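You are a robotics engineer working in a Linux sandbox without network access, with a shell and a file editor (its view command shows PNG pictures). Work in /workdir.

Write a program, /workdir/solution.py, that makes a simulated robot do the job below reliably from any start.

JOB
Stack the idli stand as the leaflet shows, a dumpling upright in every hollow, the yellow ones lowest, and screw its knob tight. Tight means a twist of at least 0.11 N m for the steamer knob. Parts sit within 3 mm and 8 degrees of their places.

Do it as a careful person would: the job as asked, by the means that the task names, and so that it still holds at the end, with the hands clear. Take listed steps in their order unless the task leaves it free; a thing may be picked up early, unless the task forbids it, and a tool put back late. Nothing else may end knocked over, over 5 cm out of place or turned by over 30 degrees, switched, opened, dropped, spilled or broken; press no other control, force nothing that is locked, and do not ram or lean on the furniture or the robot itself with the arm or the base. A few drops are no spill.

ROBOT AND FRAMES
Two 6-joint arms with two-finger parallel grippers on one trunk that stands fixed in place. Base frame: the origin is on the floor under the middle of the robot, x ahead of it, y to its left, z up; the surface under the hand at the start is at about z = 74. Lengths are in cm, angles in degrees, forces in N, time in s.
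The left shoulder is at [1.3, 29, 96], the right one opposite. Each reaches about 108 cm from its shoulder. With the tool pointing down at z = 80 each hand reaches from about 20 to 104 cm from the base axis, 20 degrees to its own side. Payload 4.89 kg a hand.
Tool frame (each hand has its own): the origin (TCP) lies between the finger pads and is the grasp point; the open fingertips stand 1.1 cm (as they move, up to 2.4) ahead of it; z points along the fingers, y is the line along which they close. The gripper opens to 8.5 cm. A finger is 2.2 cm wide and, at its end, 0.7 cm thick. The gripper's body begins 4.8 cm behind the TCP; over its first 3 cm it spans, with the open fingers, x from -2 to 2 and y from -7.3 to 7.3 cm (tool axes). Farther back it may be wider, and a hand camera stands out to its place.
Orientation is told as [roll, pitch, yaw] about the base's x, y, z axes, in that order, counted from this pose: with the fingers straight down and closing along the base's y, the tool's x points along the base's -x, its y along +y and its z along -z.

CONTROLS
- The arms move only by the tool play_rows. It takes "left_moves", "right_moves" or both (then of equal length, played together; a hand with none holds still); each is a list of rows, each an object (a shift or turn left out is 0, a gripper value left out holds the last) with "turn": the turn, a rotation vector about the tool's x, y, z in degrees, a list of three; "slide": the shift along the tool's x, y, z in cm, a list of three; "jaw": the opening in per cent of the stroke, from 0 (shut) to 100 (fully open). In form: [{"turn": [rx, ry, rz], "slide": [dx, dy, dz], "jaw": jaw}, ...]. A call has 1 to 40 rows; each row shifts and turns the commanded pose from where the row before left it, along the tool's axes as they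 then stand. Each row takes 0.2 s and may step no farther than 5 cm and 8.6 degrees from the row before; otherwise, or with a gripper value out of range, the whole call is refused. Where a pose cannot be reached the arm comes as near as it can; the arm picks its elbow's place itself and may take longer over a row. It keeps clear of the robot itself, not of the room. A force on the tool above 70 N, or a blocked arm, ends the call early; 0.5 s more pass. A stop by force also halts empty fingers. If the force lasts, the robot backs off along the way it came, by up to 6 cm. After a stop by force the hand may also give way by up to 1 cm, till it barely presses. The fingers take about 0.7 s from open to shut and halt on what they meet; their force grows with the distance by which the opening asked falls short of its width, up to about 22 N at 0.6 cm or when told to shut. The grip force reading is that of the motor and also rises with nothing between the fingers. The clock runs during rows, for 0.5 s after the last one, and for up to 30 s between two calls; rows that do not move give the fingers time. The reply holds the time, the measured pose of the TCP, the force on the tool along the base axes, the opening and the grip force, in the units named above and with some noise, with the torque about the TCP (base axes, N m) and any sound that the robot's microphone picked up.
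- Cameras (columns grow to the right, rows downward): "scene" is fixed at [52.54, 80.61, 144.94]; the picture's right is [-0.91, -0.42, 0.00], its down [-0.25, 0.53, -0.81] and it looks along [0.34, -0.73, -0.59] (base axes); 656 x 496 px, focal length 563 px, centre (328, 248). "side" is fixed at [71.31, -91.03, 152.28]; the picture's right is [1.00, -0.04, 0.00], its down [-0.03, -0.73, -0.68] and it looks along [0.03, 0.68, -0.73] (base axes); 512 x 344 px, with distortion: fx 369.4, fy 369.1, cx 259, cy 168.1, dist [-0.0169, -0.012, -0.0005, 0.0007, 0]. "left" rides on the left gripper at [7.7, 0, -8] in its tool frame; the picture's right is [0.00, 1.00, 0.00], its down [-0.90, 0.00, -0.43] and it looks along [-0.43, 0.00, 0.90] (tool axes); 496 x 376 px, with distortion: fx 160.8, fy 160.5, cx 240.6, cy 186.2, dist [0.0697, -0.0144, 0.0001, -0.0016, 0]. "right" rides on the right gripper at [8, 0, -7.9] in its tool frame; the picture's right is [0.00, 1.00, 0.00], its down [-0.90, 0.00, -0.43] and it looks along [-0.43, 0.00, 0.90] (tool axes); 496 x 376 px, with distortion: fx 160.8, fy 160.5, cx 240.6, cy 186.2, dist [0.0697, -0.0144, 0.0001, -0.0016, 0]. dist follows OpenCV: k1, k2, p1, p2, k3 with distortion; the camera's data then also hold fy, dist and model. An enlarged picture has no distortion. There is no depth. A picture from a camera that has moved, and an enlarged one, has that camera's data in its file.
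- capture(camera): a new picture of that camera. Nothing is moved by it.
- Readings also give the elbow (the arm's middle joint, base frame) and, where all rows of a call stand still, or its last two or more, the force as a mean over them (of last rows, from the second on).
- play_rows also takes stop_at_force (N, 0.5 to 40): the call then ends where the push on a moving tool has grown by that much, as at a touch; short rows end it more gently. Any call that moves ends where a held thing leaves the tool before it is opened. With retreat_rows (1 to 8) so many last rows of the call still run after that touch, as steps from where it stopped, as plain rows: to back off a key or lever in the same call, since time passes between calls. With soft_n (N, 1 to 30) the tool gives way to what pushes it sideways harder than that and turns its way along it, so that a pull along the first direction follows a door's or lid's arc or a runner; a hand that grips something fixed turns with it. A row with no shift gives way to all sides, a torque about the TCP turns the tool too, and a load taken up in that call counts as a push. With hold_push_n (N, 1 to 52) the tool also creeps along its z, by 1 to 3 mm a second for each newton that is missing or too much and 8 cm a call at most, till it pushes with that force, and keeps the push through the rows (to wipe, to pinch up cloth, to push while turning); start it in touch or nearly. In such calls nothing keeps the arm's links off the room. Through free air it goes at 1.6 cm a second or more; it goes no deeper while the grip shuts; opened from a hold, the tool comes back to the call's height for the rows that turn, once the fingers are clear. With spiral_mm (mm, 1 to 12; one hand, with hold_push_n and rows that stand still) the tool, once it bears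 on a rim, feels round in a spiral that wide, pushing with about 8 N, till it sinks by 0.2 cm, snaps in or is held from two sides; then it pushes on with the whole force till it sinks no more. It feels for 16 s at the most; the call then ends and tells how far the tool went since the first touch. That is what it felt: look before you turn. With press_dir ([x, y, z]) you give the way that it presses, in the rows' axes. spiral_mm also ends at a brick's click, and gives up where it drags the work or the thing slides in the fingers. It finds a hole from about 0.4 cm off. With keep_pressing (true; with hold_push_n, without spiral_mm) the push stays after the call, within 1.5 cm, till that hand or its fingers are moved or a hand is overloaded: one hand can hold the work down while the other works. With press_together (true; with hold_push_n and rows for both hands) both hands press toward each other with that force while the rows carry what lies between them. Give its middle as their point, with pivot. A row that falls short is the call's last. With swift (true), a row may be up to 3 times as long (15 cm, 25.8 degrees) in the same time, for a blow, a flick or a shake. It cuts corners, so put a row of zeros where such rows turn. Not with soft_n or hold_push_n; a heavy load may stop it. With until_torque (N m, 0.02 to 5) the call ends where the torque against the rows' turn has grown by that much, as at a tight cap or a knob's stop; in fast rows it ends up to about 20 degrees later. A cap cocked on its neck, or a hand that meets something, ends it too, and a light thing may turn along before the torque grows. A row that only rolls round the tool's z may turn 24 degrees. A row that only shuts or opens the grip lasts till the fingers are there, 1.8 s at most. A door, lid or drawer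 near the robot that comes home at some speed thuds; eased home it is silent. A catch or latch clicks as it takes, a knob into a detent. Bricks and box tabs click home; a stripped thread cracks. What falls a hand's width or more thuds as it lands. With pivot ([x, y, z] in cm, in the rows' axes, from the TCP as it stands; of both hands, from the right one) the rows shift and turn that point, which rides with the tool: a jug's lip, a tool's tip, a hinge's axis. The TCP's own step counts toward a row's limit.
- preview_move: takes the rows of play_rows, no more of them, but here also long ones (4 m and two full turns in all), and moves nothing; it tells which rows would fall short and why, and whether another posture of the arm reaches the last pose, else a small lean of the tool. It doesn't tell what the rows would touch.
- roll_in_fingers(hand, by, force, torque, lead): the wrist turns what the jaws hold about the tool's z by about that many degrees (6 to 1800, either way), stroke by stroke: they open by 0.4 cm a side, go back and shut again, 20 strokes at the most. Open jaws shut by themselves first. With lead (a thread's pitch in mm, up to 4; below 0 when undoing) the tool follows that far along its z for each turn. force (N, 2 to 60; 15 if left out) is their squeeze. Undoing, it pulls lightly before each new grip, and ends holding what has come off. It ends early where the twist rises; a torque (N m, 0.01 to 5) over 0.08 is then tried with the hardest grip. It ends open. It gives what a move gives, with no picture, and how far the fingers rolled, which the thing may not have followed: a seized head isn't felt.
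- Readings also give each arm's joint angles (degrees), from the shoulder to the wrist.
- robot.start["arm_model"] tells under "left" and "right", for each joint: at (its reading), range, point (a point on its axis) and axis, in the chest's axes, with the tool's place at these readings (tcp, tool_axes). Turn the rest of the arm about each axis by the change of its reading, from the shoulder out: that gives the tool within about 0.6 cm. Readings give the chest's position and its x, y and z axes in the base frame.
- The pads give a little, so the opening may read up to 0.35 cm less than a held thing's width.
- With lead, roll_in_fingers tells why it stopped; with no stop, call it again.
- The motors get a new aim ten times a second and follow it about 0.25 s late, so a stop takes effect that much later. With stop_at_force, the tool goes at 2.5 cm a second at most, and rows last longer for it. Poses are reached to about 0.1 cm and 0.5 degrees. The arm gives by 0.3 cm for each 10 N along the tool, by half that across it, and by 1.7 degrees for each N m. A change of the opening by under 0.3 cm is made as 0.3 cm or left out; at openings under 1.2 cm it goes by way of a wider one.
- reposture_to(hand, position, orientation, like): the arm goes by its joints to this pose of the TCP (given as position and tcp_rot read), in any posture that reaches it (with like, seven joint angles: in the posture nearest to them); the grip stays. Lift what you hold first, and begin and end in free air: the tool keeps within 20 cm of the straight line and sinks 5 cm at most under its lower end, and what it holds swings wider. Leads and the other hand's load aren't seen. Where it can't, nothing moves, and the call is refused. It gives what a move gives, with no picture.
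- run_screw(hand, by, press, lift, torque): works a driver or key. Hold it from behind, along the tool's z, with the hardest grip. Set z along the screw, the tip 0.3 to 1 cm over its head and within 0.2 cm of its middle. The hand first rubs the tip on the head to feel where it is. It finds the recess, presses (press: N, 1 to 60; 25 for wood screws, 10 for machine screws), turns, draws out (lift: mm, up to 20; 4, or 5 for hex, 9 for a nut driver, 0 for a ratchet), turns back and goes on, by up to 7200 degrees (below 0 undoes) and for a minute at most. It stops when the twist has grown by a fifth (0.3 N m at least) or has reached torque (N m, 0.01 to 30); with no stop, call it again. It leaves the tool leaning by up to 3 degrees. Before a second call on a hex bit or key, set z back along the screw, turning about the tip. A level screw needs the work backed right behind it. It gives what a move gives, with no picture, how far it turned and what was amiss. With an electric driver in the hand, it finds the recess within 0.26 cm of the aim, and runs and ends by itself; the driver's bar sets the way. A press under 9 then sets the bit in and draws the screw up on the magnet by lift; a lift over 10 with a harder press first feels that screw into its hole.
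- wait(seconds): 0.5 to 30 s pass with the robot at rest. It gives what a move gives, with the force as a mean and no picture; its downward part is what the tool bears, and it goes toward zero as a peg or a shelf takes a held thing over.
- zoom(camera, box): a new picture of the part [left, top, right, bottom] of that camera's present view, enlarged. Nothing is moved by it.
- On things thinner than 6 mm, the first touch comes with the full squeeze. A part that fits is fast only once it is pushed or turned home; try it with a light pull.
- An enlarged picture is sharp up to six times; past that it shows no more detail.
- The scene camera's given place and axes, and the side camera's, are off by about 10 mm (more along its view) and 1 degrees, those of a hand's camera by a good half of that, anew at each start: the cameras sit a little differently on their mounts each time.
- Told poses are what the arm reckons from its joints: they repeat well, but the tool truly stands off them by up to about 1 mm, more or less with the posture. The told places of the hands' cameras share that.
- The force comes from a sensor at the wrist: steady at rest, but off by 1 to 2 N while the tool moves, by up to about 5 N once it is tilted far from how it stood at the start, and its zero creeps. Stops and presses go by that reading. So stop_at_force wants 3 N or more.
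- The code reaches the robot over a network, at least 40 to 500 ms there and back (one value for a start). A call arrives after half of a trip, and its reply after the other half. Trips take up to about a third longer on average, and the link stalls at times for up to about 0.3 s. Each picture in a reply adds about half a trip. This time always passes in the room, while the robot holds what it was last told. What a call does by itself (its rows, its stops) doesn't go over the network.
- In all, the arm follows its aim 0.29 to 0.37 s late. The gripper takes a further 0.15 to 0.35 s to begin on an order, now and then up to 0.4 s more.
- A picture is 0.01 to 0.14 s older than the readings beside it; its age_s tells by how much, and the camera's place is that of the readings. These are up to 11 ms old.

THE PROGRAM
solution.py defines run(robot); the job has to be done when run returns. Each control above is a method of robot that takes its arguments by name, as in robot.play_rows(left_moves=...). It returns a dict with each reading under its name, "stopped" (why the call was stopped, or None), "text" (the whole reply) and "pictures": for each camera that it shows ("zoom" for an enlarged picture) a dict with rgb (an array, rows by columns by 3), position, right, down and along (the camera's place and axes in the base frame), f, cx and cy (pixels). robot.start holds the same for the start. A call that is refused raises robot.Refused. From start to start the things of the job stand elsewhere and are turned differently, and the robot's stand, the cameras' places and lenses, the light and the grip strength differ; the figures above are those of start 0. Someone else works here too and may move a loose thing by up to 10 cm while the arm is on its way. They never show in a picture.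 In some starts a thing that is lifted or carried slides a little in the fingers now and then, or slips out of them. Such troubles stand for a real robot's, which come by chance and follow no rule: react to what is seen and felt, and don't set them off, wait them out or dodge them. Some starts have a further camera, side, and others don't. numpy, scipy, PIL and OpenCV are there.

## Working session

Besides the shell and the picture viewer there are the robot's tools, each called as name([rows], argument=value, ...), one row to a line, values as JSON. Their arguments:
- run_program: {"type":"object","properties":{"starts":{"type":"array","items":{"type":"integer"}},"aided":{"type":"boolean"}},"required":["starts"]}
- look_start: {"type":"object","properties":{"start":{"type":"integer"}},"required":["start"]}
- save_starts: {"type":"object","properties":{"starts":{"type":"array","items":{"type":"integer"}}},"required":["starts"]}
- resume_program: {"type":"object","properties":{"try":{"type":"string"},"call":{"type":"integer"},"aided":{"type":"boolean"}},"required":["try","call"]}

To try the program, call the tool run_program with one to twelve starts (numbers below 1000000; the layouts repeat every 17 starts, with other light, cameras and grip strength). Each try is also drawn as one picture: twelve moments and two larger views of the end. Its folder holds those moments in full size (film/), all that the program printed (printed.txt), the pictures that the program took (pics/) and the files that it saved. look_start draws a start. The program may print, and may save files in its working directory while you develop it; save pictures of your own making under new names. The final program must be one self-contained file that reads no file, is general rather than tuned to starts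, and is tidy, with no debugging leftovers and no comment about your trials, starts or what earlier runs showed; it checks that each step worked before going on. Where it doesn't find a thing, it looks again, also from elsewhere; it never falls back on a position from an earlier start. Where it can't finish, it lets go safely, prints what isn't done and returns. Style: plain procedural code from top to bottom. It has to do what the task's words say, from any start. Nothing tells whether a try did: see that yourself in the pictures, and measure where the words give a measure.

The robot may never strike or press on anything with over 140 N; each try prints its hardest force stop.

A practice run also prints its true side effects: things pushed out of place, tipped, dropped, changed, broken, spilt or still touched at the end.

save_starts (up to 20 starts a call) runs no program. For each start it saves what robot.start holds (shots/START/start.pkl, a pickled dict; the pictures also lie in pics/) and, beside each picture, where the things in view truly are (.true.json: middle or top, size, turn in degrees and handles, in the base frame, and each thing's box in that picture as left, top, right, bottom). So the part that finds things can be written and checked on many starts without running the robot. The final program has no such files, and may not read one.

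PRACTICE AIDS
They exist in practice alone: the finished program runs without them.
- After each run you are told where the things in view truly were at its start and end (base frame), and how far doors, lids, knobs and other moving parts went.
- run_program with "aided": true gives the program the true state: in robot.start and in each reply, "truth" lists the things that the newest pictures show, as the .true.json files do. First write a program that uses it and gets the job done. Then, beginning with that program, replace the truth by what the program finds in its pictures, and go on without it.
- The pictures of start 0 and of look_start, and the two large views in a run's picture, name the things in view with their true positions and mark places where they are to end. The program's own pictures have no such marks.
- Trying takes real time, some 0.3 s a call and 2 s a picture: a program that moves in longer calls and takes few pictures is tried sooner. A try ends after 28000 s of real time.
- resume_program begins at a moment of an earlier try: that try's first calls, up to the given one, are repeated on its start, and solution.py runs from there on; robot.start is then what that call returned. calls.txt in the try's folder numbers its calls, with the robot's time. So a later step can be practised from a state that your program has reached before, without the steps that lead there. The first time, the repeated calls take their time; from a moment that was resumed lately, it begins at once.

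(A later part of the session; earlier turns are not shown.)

View /tmp/v0.png

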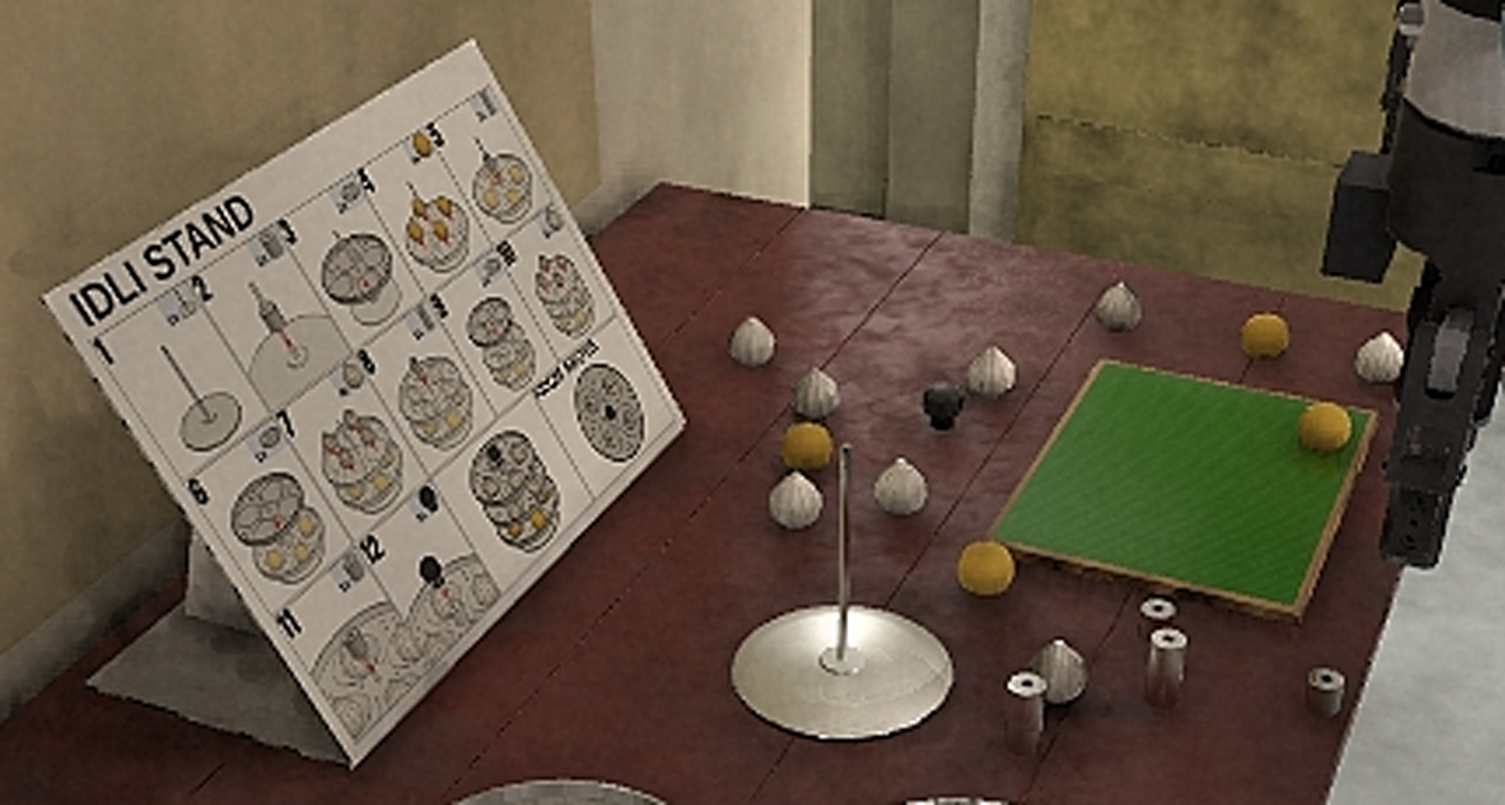

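View /tmp/m0.png

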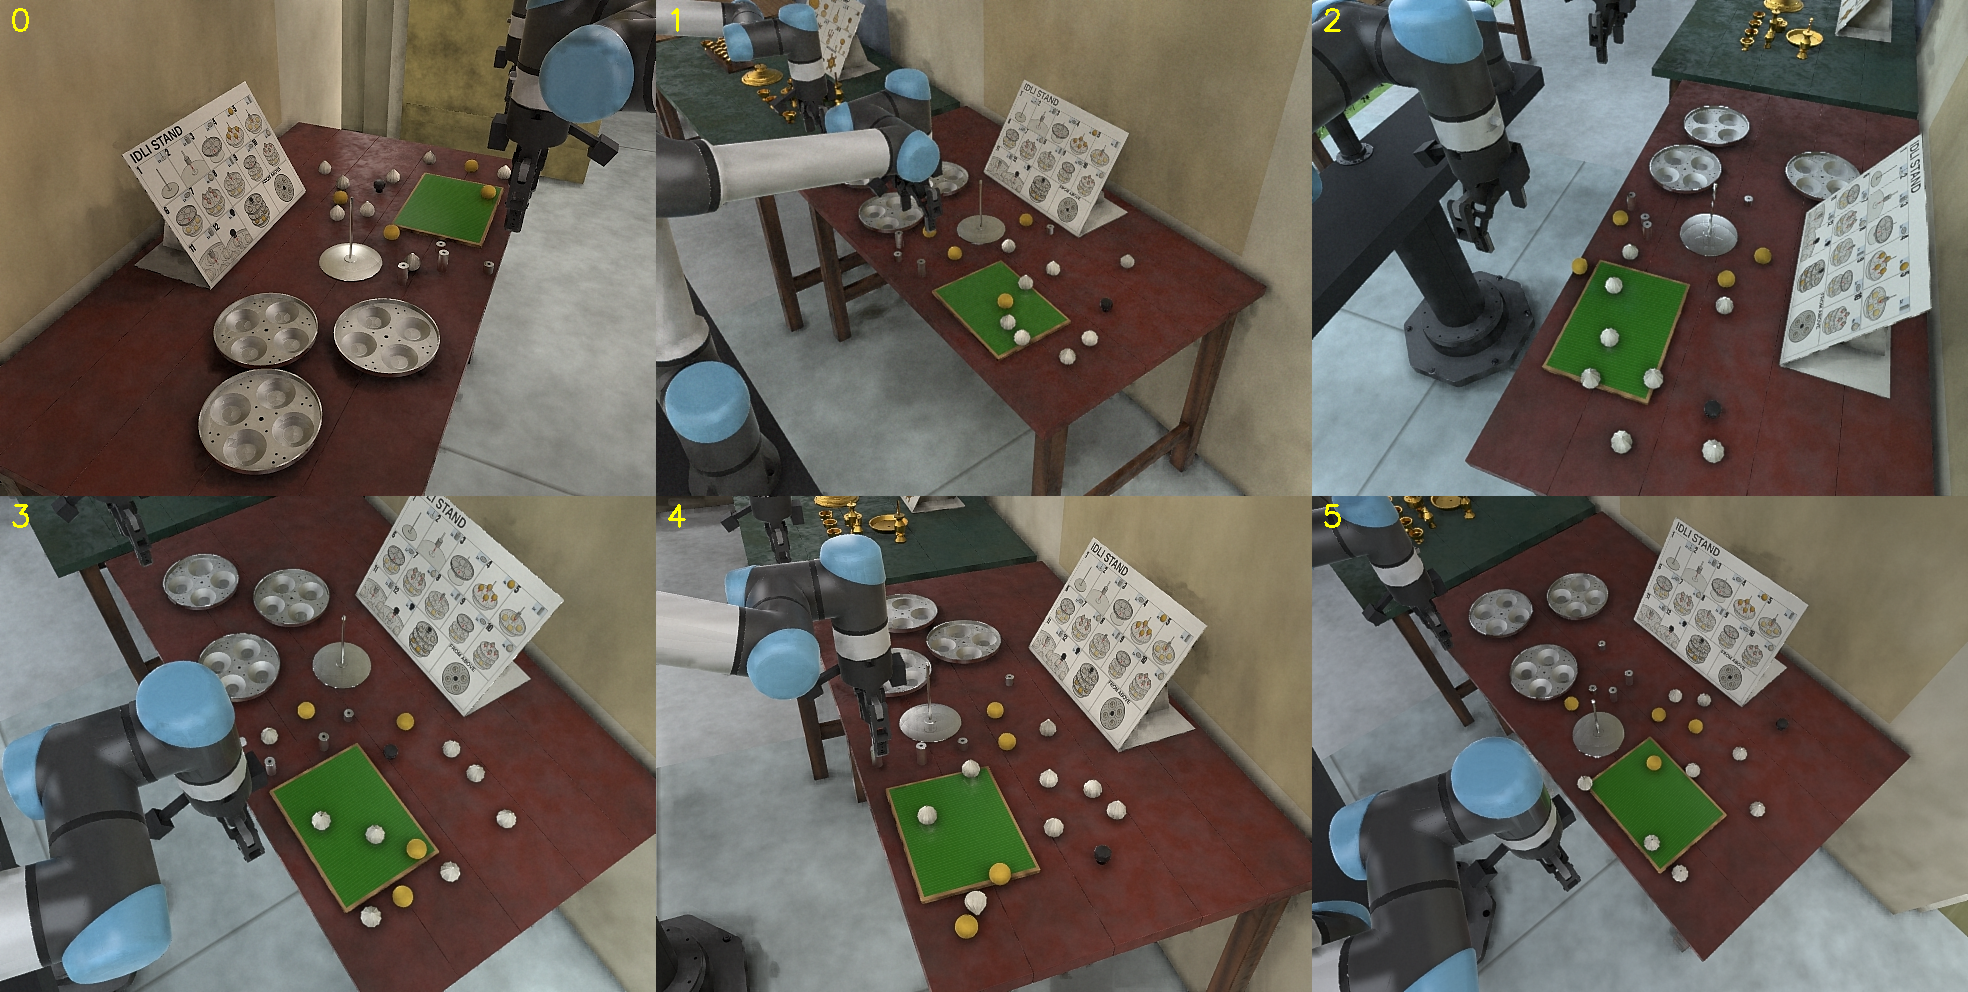

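View /tmp/m1.png

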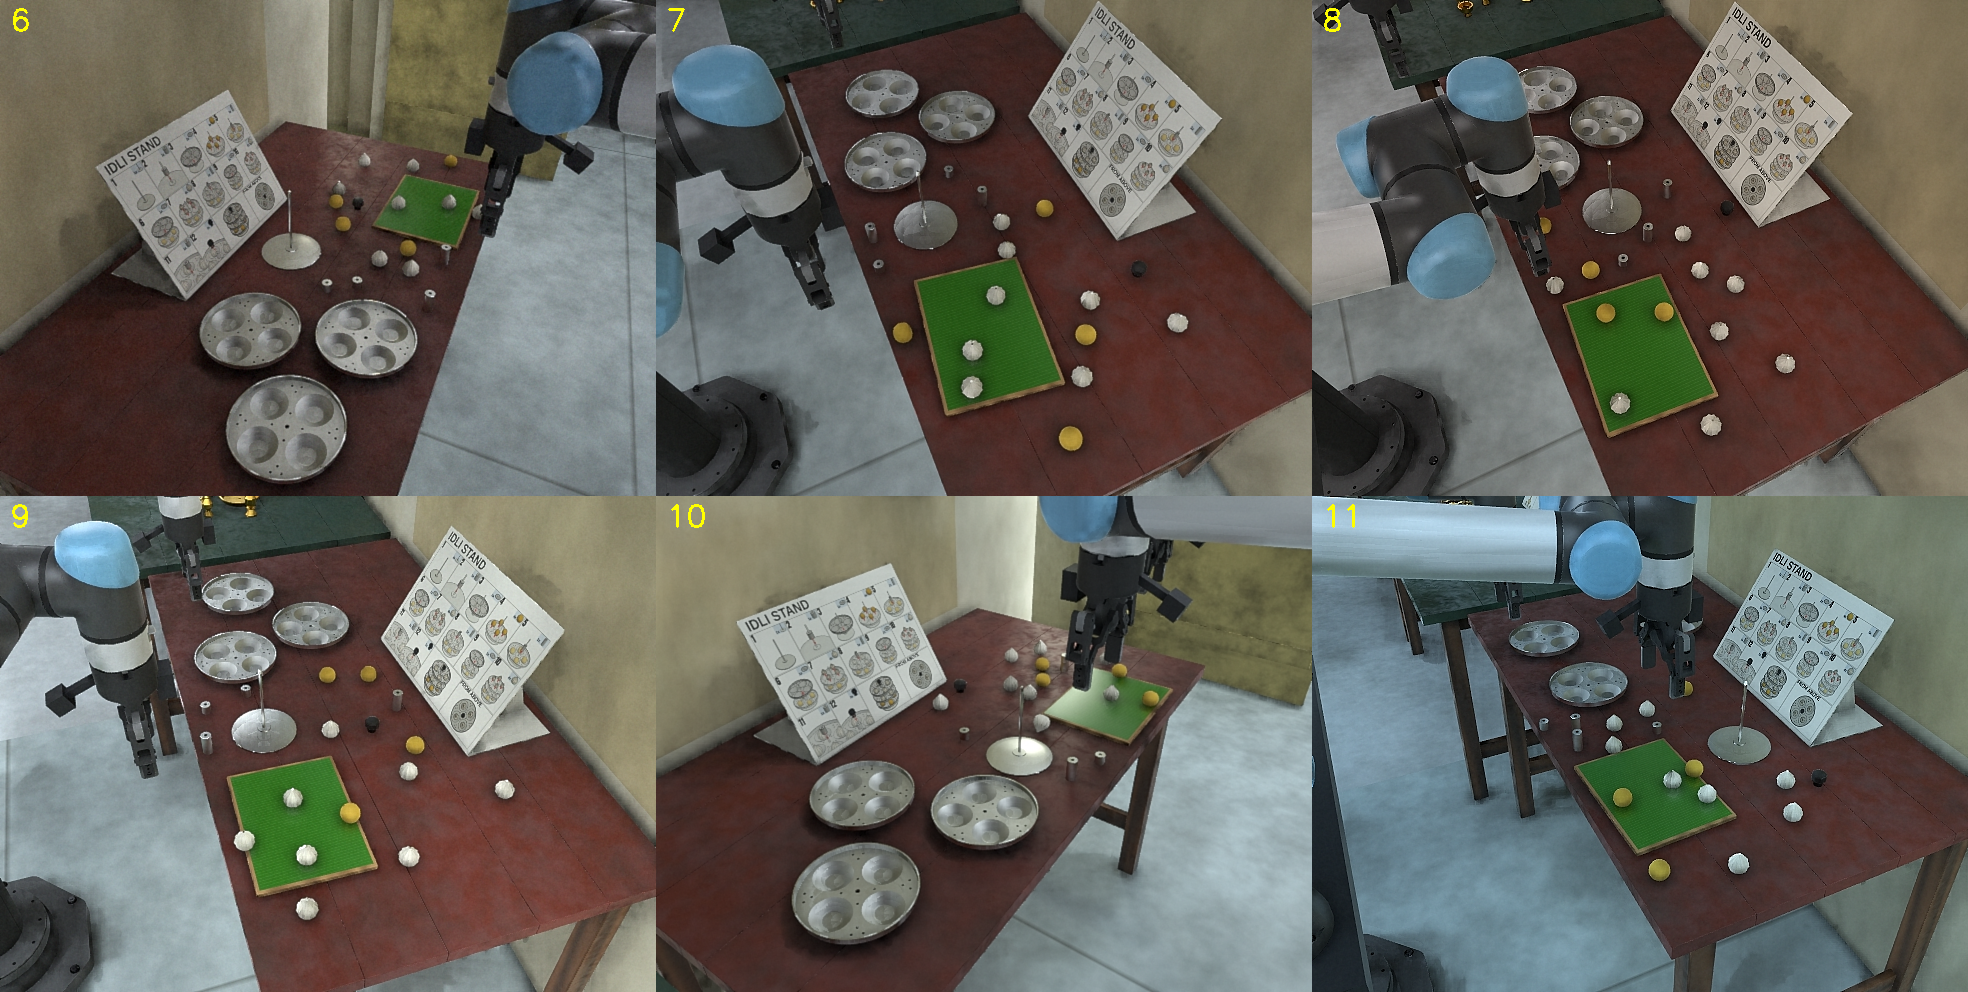

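View /tmp/m2.png

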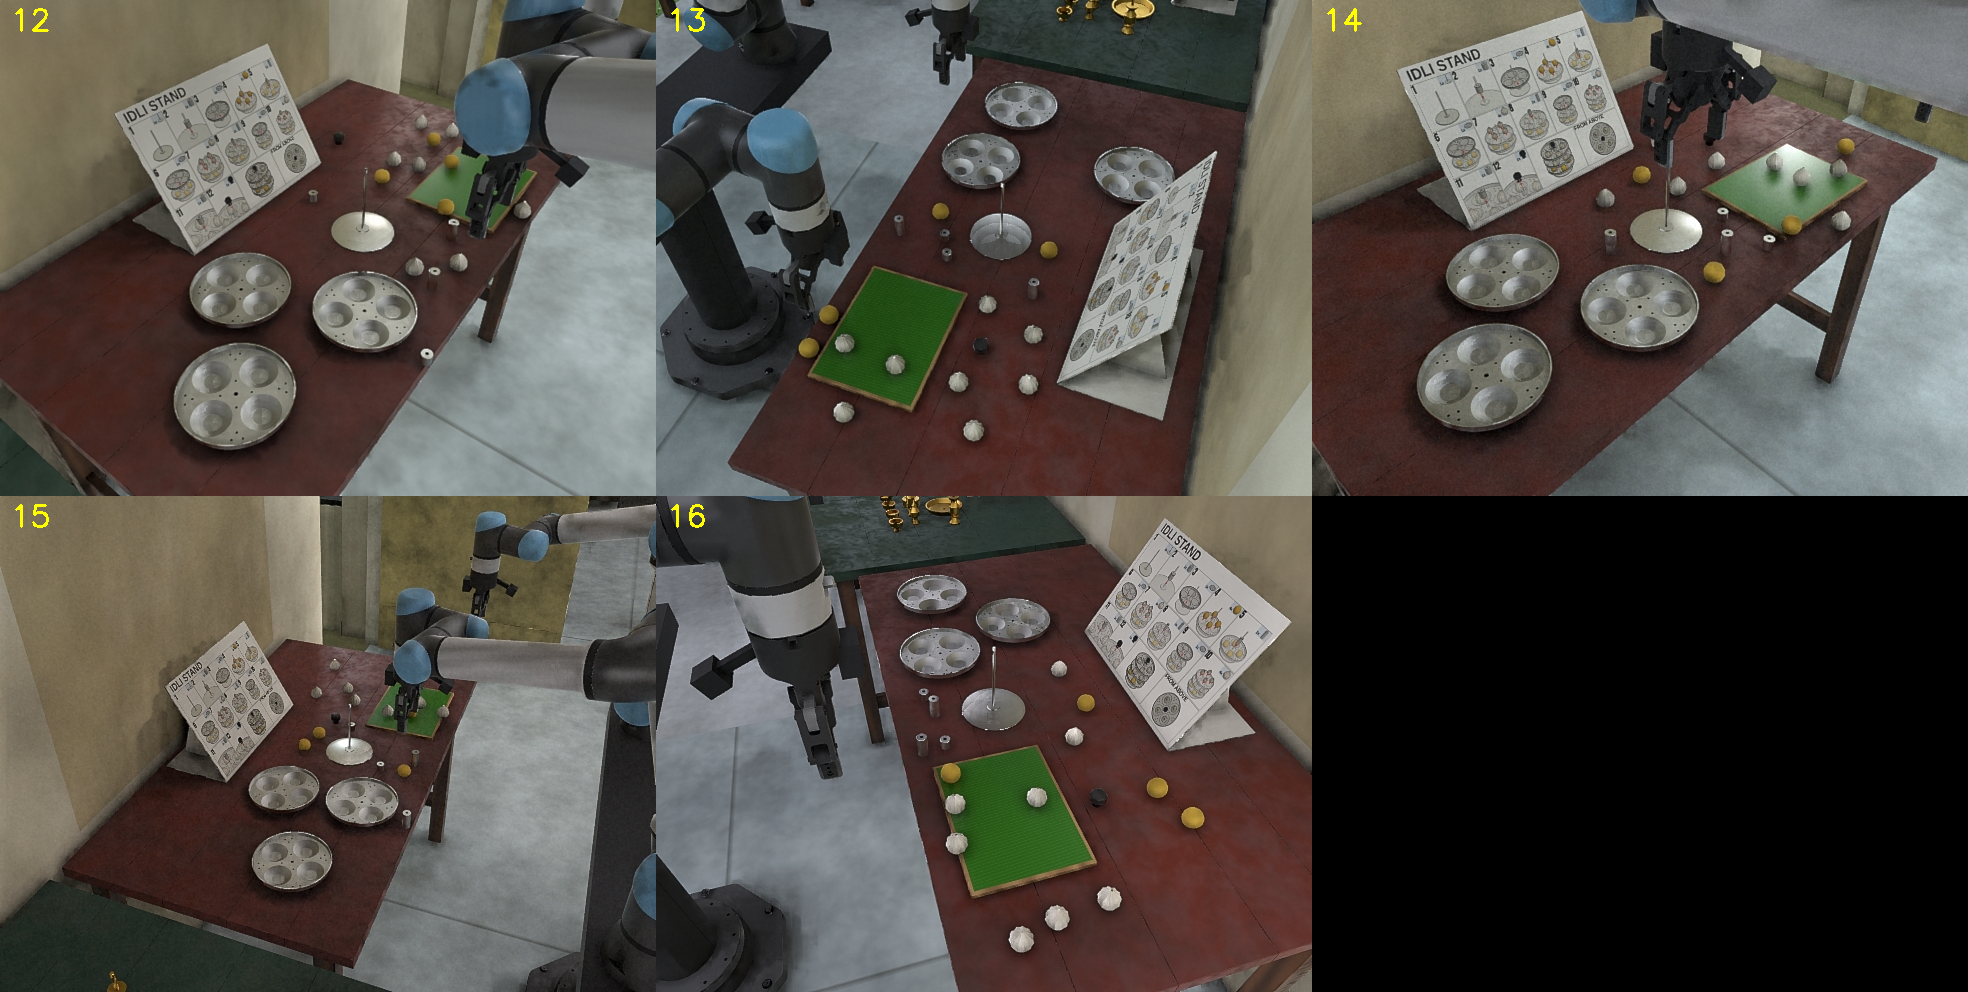

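```bash
cd /workdir; cat > /tmp/a.py <<'E'
import pickle,json,glob,os
import numpy as np
for i in range(17):
    T={}
    for f in glob.glob(f'shots/{i}/pics/*.true.json'):
        for t in json.load(open(f))['things']:
            T[(t['name'],tuple(t['centre']))]=t
    out=[]
    for n,s in [('steamer foot','F'),('steamer plate','P'),('short spacer','s'),('long spacer','L'),('round dumpling','Y'),('pointed dumpling','W')]:
        out.append(s+':'+' '.join('(%.0f,%.0f%s)'%(t['centre'][0],t['centre'][1],',%.0f'%t['yaw'] if s in 'FP' else ('' if t['foot_top_z'][0]<74.2 else '^')) for k,t in T.items() if k[0]==n))
    print(i,set(t['foot_top_z'][0] for t in T.values()),' '.join(out))
E
python3 /tmp/a.py
```

```text
0 {74.0, 75.0} F:(87,-7,18) P:(72,12,-90) (83,36,-42) (92,19,-50) s:(70,-18) L:(68,-12) (75,-5) Y:(98,-29) (73,-58) (82,-19) (66,-44^) W:(64,-57) (74,-11) (90,-44) (96,-22) (101,-36)
1 {74.0, 75.0} F:(88,-3,175) P:(72,17,-90) (77,41,-95) (92,24,-50) s:(102,-15) L:(65,-9) (67,4) Y:(76,4) (76,-8) (100,-8) (74,-32^) W:(82,-29^) (92,-28) (70,-37^) (108,-38) (82,-52)
2 {72.9, 74.0, 75.0} F:(83,8,-96) P:(72,27,-90) (75,48,-78) (106,35,-168) s:(68,7) L:(63,10) (70,2) Y:(96,4) (90,-4) (62,5) (59,-12) W:(69,-14^) (72,-26^) (91,-11) (83,-31^) (82,-43)
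3 {74.0, 75.0} F:(92,-4,106) P:(72,7,-91) (76,35,-67) (92,19,-50) s:(85,-16) L:(77,-20) (65,-19) Y:(95,-24) (78,-11) (73,-53) (80,-48^) W:(99,-41) (75,-42^) (68,-34^) (82,-54) (66,-53)
4 {72.9, 74.0, 75.0} F:(76,-2,177) P:(72,17,-90) (81,42,-63) (92,24,-50) s:(80,-12) L:(70,-13) (62,-11) Y:(74,-47^) (90,-4) (88,-15) (66,-54) W:(67,-30^) (100,-39) (78,-21^) (99,-33) (69,-51)
5 {73.7, 74.0, 75.0} F:(74,-14,-90) P:(74,11,-91) (77,37,-93) (98,28,-88) s:(92,8) L:(84,-8) (90,-6) Y:(74,-2) (94,-28) (89,-20) (79,-30^) W:(96,-18) (85,-37) (65,-44^) (63,-23^) (97,-41)
6 {73.1, 74.0, 75.0} F:(97,-12,169) P:(72,7,-90) (77,29,-75) (92,14,-50) s:(84,-4) L:(64,-6) (64,-22) Y:(73,-22) (73,-67) (95,-34) (90,-25) W:(69,-44^) (70,-16) (96,-57) (82,-60) (77,-16)
7 {73.2, 74.0, 75.0} F:(74,-4,4) P:(71,16,-91) (78,40,-38) (92,24,-50) s:(61,-10) L:(87,-3) (62,-3) Y:(61,-26) (98,-11) (90,-40) (79,-55) W:(88,-10) (79,-26^) (86,-47) (71,-35^) (95,-34)
8 {74.0, 75.0} F:(82,-2,-87) P:(72,17,-90) (82,43,-43) (92,24,-50) s:(59,10) L:(86,-12) (95,-3) Y:(70,-26^) (66,-0) (80,-31^) (71,-15) W:(65,-43^) (96,-31) (91,-25) (64,-15) (93,-15)
9 {74.0, 75.0} F:(72,-12,-83) P:(72,12,-90) (78,38,-67) (92,19,-50) s:(62,-2) L:(60,-14) (101,-14) Y:(100,-27) (81,-40^) (99,-3) (90,-0) W:(85,-17) (68,-56) (62,-40^) (71,-46^) (96,-33)
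10 {72.6, 74.0, 75.0} F:(77,-7,100) P:(72,12,-90) (78,37,-46) (92,20,-52) s:(90,-6) L:(65,-6) (87,-46) Y:(74,-49^) (92,-43) (88,-36) (62,-40^) W:(87,-28) (80,-56) (101,-43) (78,-18) (101,-13)
11 {73.8, 74.0, 75.0} F:(94,-25,-114) P:(74,9,-10) (72,36,-90) (107,31,-26) s:(60,-1) L:(65,-6) (63,-11) Y:(81,-30^) (64,-32^) (94,-2) (63,-50) W:(75,-31^) (79,-38^) (70,-15) (76,-54) (91,-48)
12 {74.0, 75.0} F:(85,-8,-71) P:(72,12,-90) (79,38,-46) (93,21,-53) s:(58,14) L:(69,-17) (66,-2) Y:(90,-49) (74,-23^) (92,-26) (81,-40^) W:(70,-3) (64,-10) (60,-33) (93,-35) (67,-40^)
13 {74.0, 75.0} F:(84,4,-90) P:(73,24,-1) (75,47,-6) (108,32,4) s:(73,-0) L:(96,-8) (64,-2) Y:(60,-27) (60,-35) (96,3) (70,6) W:(72,-45) (101,-28) (77,-33^) (88,-14) (95,-40)
14 {74.0, 75.0} F:(82,-3,-90) P:(70,16,-81) (76,40,-68) (92,26,-49) s:(77,-13) L:(70,-6) (85,8) Y:(74,-52) (68,1) (97,-12) (65,-18^) W:(73,-33^) (96,-1) (60,-27) (90,-27) (89,-14)
15 {74.0, 75.0} F:(83,-9,-83) P:(72,12,-90) (80,38,-59) (93,14,-53) s:(72,-4) L:(59,15) (64,-10) Y:(94,-14) (96,-6) (66,-4) (72,-32^) W:(91,-34) (95,-40) (79,-30^) (86,-58) (105,-54)
16 {74.0, 75.0} F:(84,2,-57) P:(77,22,-90) (81,48,-62) (97,30,-46) s:(72,-6) L:(67,-7) (72,3) Y:(102,-3) (71,-15^) (105,-28) (108,-36) W:(96,-12) (101,9) (70,-22^) (79,-46) (68,-30^)
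```

```bash
cd /workdir; cat > /tmp/a.py <<'E'
import pickle,json,glob,os
for i in range(17):
    T={}
    for f in glob.glob(f'shots/{i}/pics/*.true.json'):
        for t in json.load(open(f))['things']:
            T[(t['name'],tuple(t['centre']))]=t
    for t in T.values():
        if t['tilt']!=0 or t['foot_top_z'][0] not in (74.0,75.0) or set(t)-{'name','centre','size','yaw','tilt','foot_top_z','box'}: print(i,t)
E
python3 /tmp/a.py
cat > solution.py <<'E'
import cv2, numpy as np
def run(robot):
    print(robot.start.get('truth'))
    k=0
    for box in [(80,5,330,235),(85,55,195,140),(160,35,270,120),(200,15,310,100),(100,120,210,205),(170,90,280,175),(215,70,325,155),(125,150,235,235),(200,120,325,200),
                (310,140,420,260),(130,230,250,320),(265,260,390,355),(100,320,245,435),(380,190,490,280),(270,140,420,220),(440,130,560,240)]:
        r=robot.zoom(camera='scene',box=list(box))
        p=r['pictures']['zoom']
        print(box,p['rgb'].shape,{a:b for a,b in p.items() if a!='rgb'})
        cv2.imwrite(f'z{k}.png',p['rgb'][:,:,::-1]); k+=1
    print(r['text'])
E
```

```text
2 {'name': 'round dumpling', 'centre': [59.4, -11.5, 75.6], 'size': [3.6, 3.6, 3.0], 'yaw': 123.0, 'tilt': 106, 'foot_top_z': [72.9, 78.3], 'box': [97, 156, 117, 169]}
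4 {'name': 'pointed dumpling', 'centre': [68.8, -50.6, 75.6], 'size': [3.6, 3.6, 3.6], 'yaw': -28.0, 'tilt': 101, 'foot_top_z': [72.9, 78.4]}
5 {'name': 'pointed dumpling', 'centre': [85.1, -36.9, 76.0], 'size': [3.6, 3.6, 3.6], 'yaw': -162.0, 'tilt': 13, 'foot_top_z': [73.7, 78.3], 'box': [61, 239, 79, 253]}
6 {'name': 'round dumpling', 'centre': [72.7, -22.2, 75.5], 'size': [3.6, 3.6, 3.0], 'yaw': -135.0, 'tilt': 157, 'foot_top_z': [73.1, 77.8], 'box': [133, 197, 149, 210]}
7 {'name': 'round dumpling', 'centre': [60.7, -26.4, 75.6], 'size': [3.6, 3.6, 3.0], 'yaw': 84.0, 'tilt': 106, 'foot_top_z': [73.2, 78.0]}
10 {'name': 'pointed dumpling', 'centre': [78.1, -18.2, 75.3], 'size': [3.6, 3.6, 3.6], 'yaw': 9.0, 'tilt': 130, 'foot_top_z': [72.6, 78.0], 'box': [133, 216, 149, 228]}
11 {'name': 'pointed dumpling', 'centre': [69.8, -15.2, 76.0], 'size': [3.6, 3.6, 3.6], 'yaw': -156.0, 'tilt': 9, 'foot_top_z': [73.8, 78.1], 'box': [153, 196, 168, 210]}
```

run_program(starts=[14], aided=true)

```text
start 14: the program ran to its end; ended at 6 s after 16 calls; force stops 0; side effects: none; picture: runs/002_start14/film.png
truly, at the start (base frame, cm): steamer foot middle [82.0, -3.0, 81.9], turned -90.0 degrees; short spacer middle [77.0, -13.1, 75.0], turned 34.0 degrees; steamer plate middle [70.5, 15.6, 75.2], turned -81.0 degrees; round dumpling middle [73.7, -51.7, 75.5], turned 129.0 degrees; round dumpling middle [67.6, 0.9, 75.5], turned -121.0 degrees; round dumpling middle [97.1, -12.0, 75.5], turned 84.0 degrees; round dumpling middle [65.2, -18.1, 76.5], turned -35.0 degrees; long spacer middle [70.4, -5.9, 76.2], turned 140.0 degrees; steamer plate middle [76.0, 40.4, 75.2], turned -68.0 degrees; pointed dumpling middle [72.8, -32.9, 76.8],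 turned 5.0 degrees; pointed dumpling middle [96.2, -1.0, 75.8], turned 145.0 degrees; pointed dumpling middle [60.2, -26.9, 75.8], turned 97.0 degrees; pointed dumpling middle [89.7, -26.9, 75.8], turned -47.0 degrees; long spacer middle [84.8, 8.3, 76.2], turned 72.0 degrees; steamer plate middle [92.2, 25.7, 75.2], turned -49.0 degrees; pointed dumpling middle [89.2, -14.0, 75.8], turned 26.0 degrees
truly, at the end (base frame, cm): steamer foot middle [82.0, -3.0, 81.9], turned -90.0 degrees; short spacer middle [77.0, -13.1, 75.0], turned 34.0 degrees; steamer plate middle [70.5, 15.6, 75.2], turned -81.0 degrees; round dumpling middle [73.7, -51.7, 75.5], turned 129.0 degrees; round dumpling middle [67.6, 0.9, 75.5], turned -121.0 degrees; round dumpling middle [97.1, -12.0, 75.5], turned 84.0 degrees; round dumpling middle [65.2, -18.1, 76.5], turned -35.0 degrees; long spacer middle [70.4, -5.9, 76.2], turned 140.0 degrees; steamer plate middle [76.0, 40.4, 75.2], turned -68.0 degrees; pointed dumpling middle [72.8, -32.9, 76.8], turned 5.0 degrees; pointed dumpling middle [96.2, -1.0, 75.8], turned 145.0 degrees; pointed dumpling middle [60.2, -26.9, 75.8], turned 97.0 degrees; pointed dumpling middle [89.7, -26.9, 75.8], turned -47.0 degrees; long spacer middle [84.8, 8.3, 76.2], turned 72.0 degrees; steamer plate middle [92.2, 25.7, 75.2], turned -49.0 degrees; pointed dumpling middle [89.2, -14.0, 75.8], turned 26.0 degrees
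8, 'cx': 666.4, 'cy': 1038.7, 'age_s': 0.048}
(125, 150, 235, 235) (496, 656, 3) {'position': array([ 22.96,  67.3 , 145.33]), 'right': array([-0.719, -0.695,  0.   ]), 'down': array([-0.44  ,  0.4551, -0.7741]), 'along': array([ 0.538 , -0.5566, -0.633 ]), 'f': 3719.8, 'cx': 1191.6, 'cy': 571.9, 'age_s': 0.086}
(200, 120, 325, 200) (496, 656, 3) {'position': array([ 22.96,  67.3 , 145.33]), 'right': array([-0.719, -0.695,  0.   ]), 'down': array([-0.44  ,  0.4551, -0.7741]), 'along': array([ 0.538 , -0.5566, -0.633 ]), 'f': 3345.5, 'cx': 671.7, 'cy': 709.8, 'age_s': 0.058}
(310, 140, 420, 260) (496, 656, 3) {'position': array([ 22.96,  67.3 , 145.33]), 'right': array([-0.719, -0.695,  0.   ]), 'down': array([-0.44  ,  0.4551, -0.7741]), 'along': array([ 0.538 , -0.5566, -0.633 ]), 'f': 2634.9, 'cx': 175.1, 'cy': 446.4, 'age_s': 0.106}
(130, 230, 250, 320) (496, 656, 3) {'position': array([ 22.96,  67.3 , 145.33]), 'right': array([-0.719, -0.695,  0.   ]), 'down': array([-0.44  ,  0.4551, -0.7741]), 'along': array([ 0.538 , -0.5566, -0.633 ]), 'f': 3484.9, 'cx': 1082.4, 'cy': 100.4, 'age_s': 0.058}
(265, 260, 390, 355) (496, 656, 3) {'position': array([ 22.96,  67.3 , 145.33]), 'right': array([-0.719, -0.695,  0.   ]), 'down': array([-0.44  ,  0.4551, -0.7741]), 'along': array([ 0.538 , -0.5566, -0.633 ]), 'f': 3328.3, 'cx': 330.6, 'cy': -62.7, 'age_s': 0.086}
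(100, 320, 245, 435) (496, 656, 3) {'position': array([ 22.96,  67.3 , 145.33]), 'right': array([-0.719, -0.695,  0.   ]), 'down': array([-0.44  ,  0.4551, -0.7741]), 'along': array([ 0.538 , -0.5566, -0.633 ]), 'f': 2749.5, 'cx': 998.7, 'cy': -310.5, 'age_s': 0.094}
(380, 190, 490, 280) (496, 656, 3) {'position': array([ 22.96,  67.3 , 145.33]), 'right': array([-0.719, -0.695,  0.   ]), 'down': array([-0.44  ,  0.4551, -0.7741]), 'along': array([ 0.538 , -0.5566, -0.633 ]), 'f': 3513.2, 'cx': -261.7, 'cy': 319.6, 'age_s': 0.092}
(270, 140, 420, 220) (496, 656, 3) {'position': array([ 22.96,  67.3 , 145.33]), 'right': array([-0.719, -0.695,  0.   ]), 'down': array([-0.44  ,  0.4551, -0.7741]), 'along': array([ 0.538 , -0.5566, -0.633 ]), 'f': 2787.9, 'cx': 253.7, 'cy': 545.4, 'age_s': 0.074}
(440, 130, 560, 240) (496, 656, 3) {'position': array([ 22.96,  67.3 , 145.33]), 'right': array([-0.719, -0.695,  0.   ]), 'down': array([-0.44  ,  0.4551, -0.7741]), 'along': array([ 0.538 , -0.5566, -0.633 ]), 'f': 2874.4, 'cx': -447.6, 'cy': 532.1, 'age_s': 0.082}
4.51 times; it has an f, cx and cy of its own
```

```bash
cd /workdir; ls -R runs | head -60; head -c 600 runs/002_start14/printed.txt; cat runs/002_start14/calls.txt | head -5; cat > /tmp/mont.py <<'E'
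import cv2,sys,numpy as np
out,cols=sys.argv[1],int(sys.argv[2]); sc=float(sys.argv[3])
ims=[cv2.imread(f) for f in sys.argv[4:]]
h=max(i.shape[0] for i in ims);w=max(i.shape[1] for i in ims)
ims=[cv2.copyMakeBorder(i,0,h-i.shape[0],0,w-i.shape[1],0) for i in ims]
while len(ims)%cols: ims.append(ims[0]*0)
m=np.vstack([np.hstack(ims[i:i+cols]) for i in range(0,len(ims),cols)])
if sc!=1: m=cv2.resize(m,None,fx=sc,fy=sc,interpolation=cv2.INTER_AREA if sc<1 else cv2.INTER_CUBIC)
cv2.imwrite(out,m)
E
mkdir -p tools; cp /tmp/mont.py tools/; cd runs/002_start14; python3 /tmp/mont.py /tmp/v0.png 3 1 z1.png z2.png z3.png z4.png z5.png z6.png z7.png z8.png z0.png;  python3 /tmp/mont.py /tmp/v1.png 3 1 z9.png z10.png z11.png z12.png z13.png z14.png
```

```text
runs:
002_start14

runs/002_start14:
calls.txt
film
film.png
pics
printed.txt
solution.py
z0.png
z1.png
z10.png
z11.png
z12.png
z13.png
z14.png
z15.png
z2.png
z3.png
z4.png
z5.png
z6.png
z7.png
z8.png
z9.png

runs/002_start14/film:
00_0s.png
01_0s.png
02_0s.png
03_5s.png
04_5s.png
05_5s.png
06_5s.png
07_5s.png
08_5s.png
09_6s.png
10_6s.png
11_6s.png

runs/002_start14/pics:
000_left.json
000_left.png
000_right.json
000_right.png
000_scene.json
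000_scene.png
000_side.json
000_side.png
001_zoom.json
001_zoom.png
002_zoom.json
002_zoom.png
003_zoom.json
003_zoom.png
004_zoom.json
004_zoom.png
005_zoom.json
005_zoom.png
[{'name': 'steamer foot', 'centre': [82.0, -3.0, 81.9], 'size': [13.2, 13.2, 15.9], 'yaw': -90.0, 'tilt': 0, 'foot_top_z': [74.0, 89.9]}, {'name': 'short spacer', 'centre': [77.0, -13.1, 75.0], 'size': [2.0, 2.0, 2.0], 'yaw': 34.0, 'tilt': 0, 'foot_top_z': [74.0, 76.0]}, {'name': 'steamer plate', 'centre': [70.5, 15.6, 75.2], 'size': [18.3, 18.3, 2.4], 'yaw': -81.0, 'tilt': 0, 'foot_top_z': [74.0, 76.4]}, {'name': 'round dumpling', 'centre': [73.7, -51.7, 75.5], 'size': [3.6, 3.6, 3.0], 'yaw': 129.0, 'tilt': 0, 'foot_top_z': [74.0, 77.0]}, {'name': 'round dumpling', 'centre': [67.6, 0.9, 75.5]1 0.1 s zoom
2 0.5 s zoom
3 0.8 s zoom
4 1.2 s zoom
5 1.5 s zoom
```

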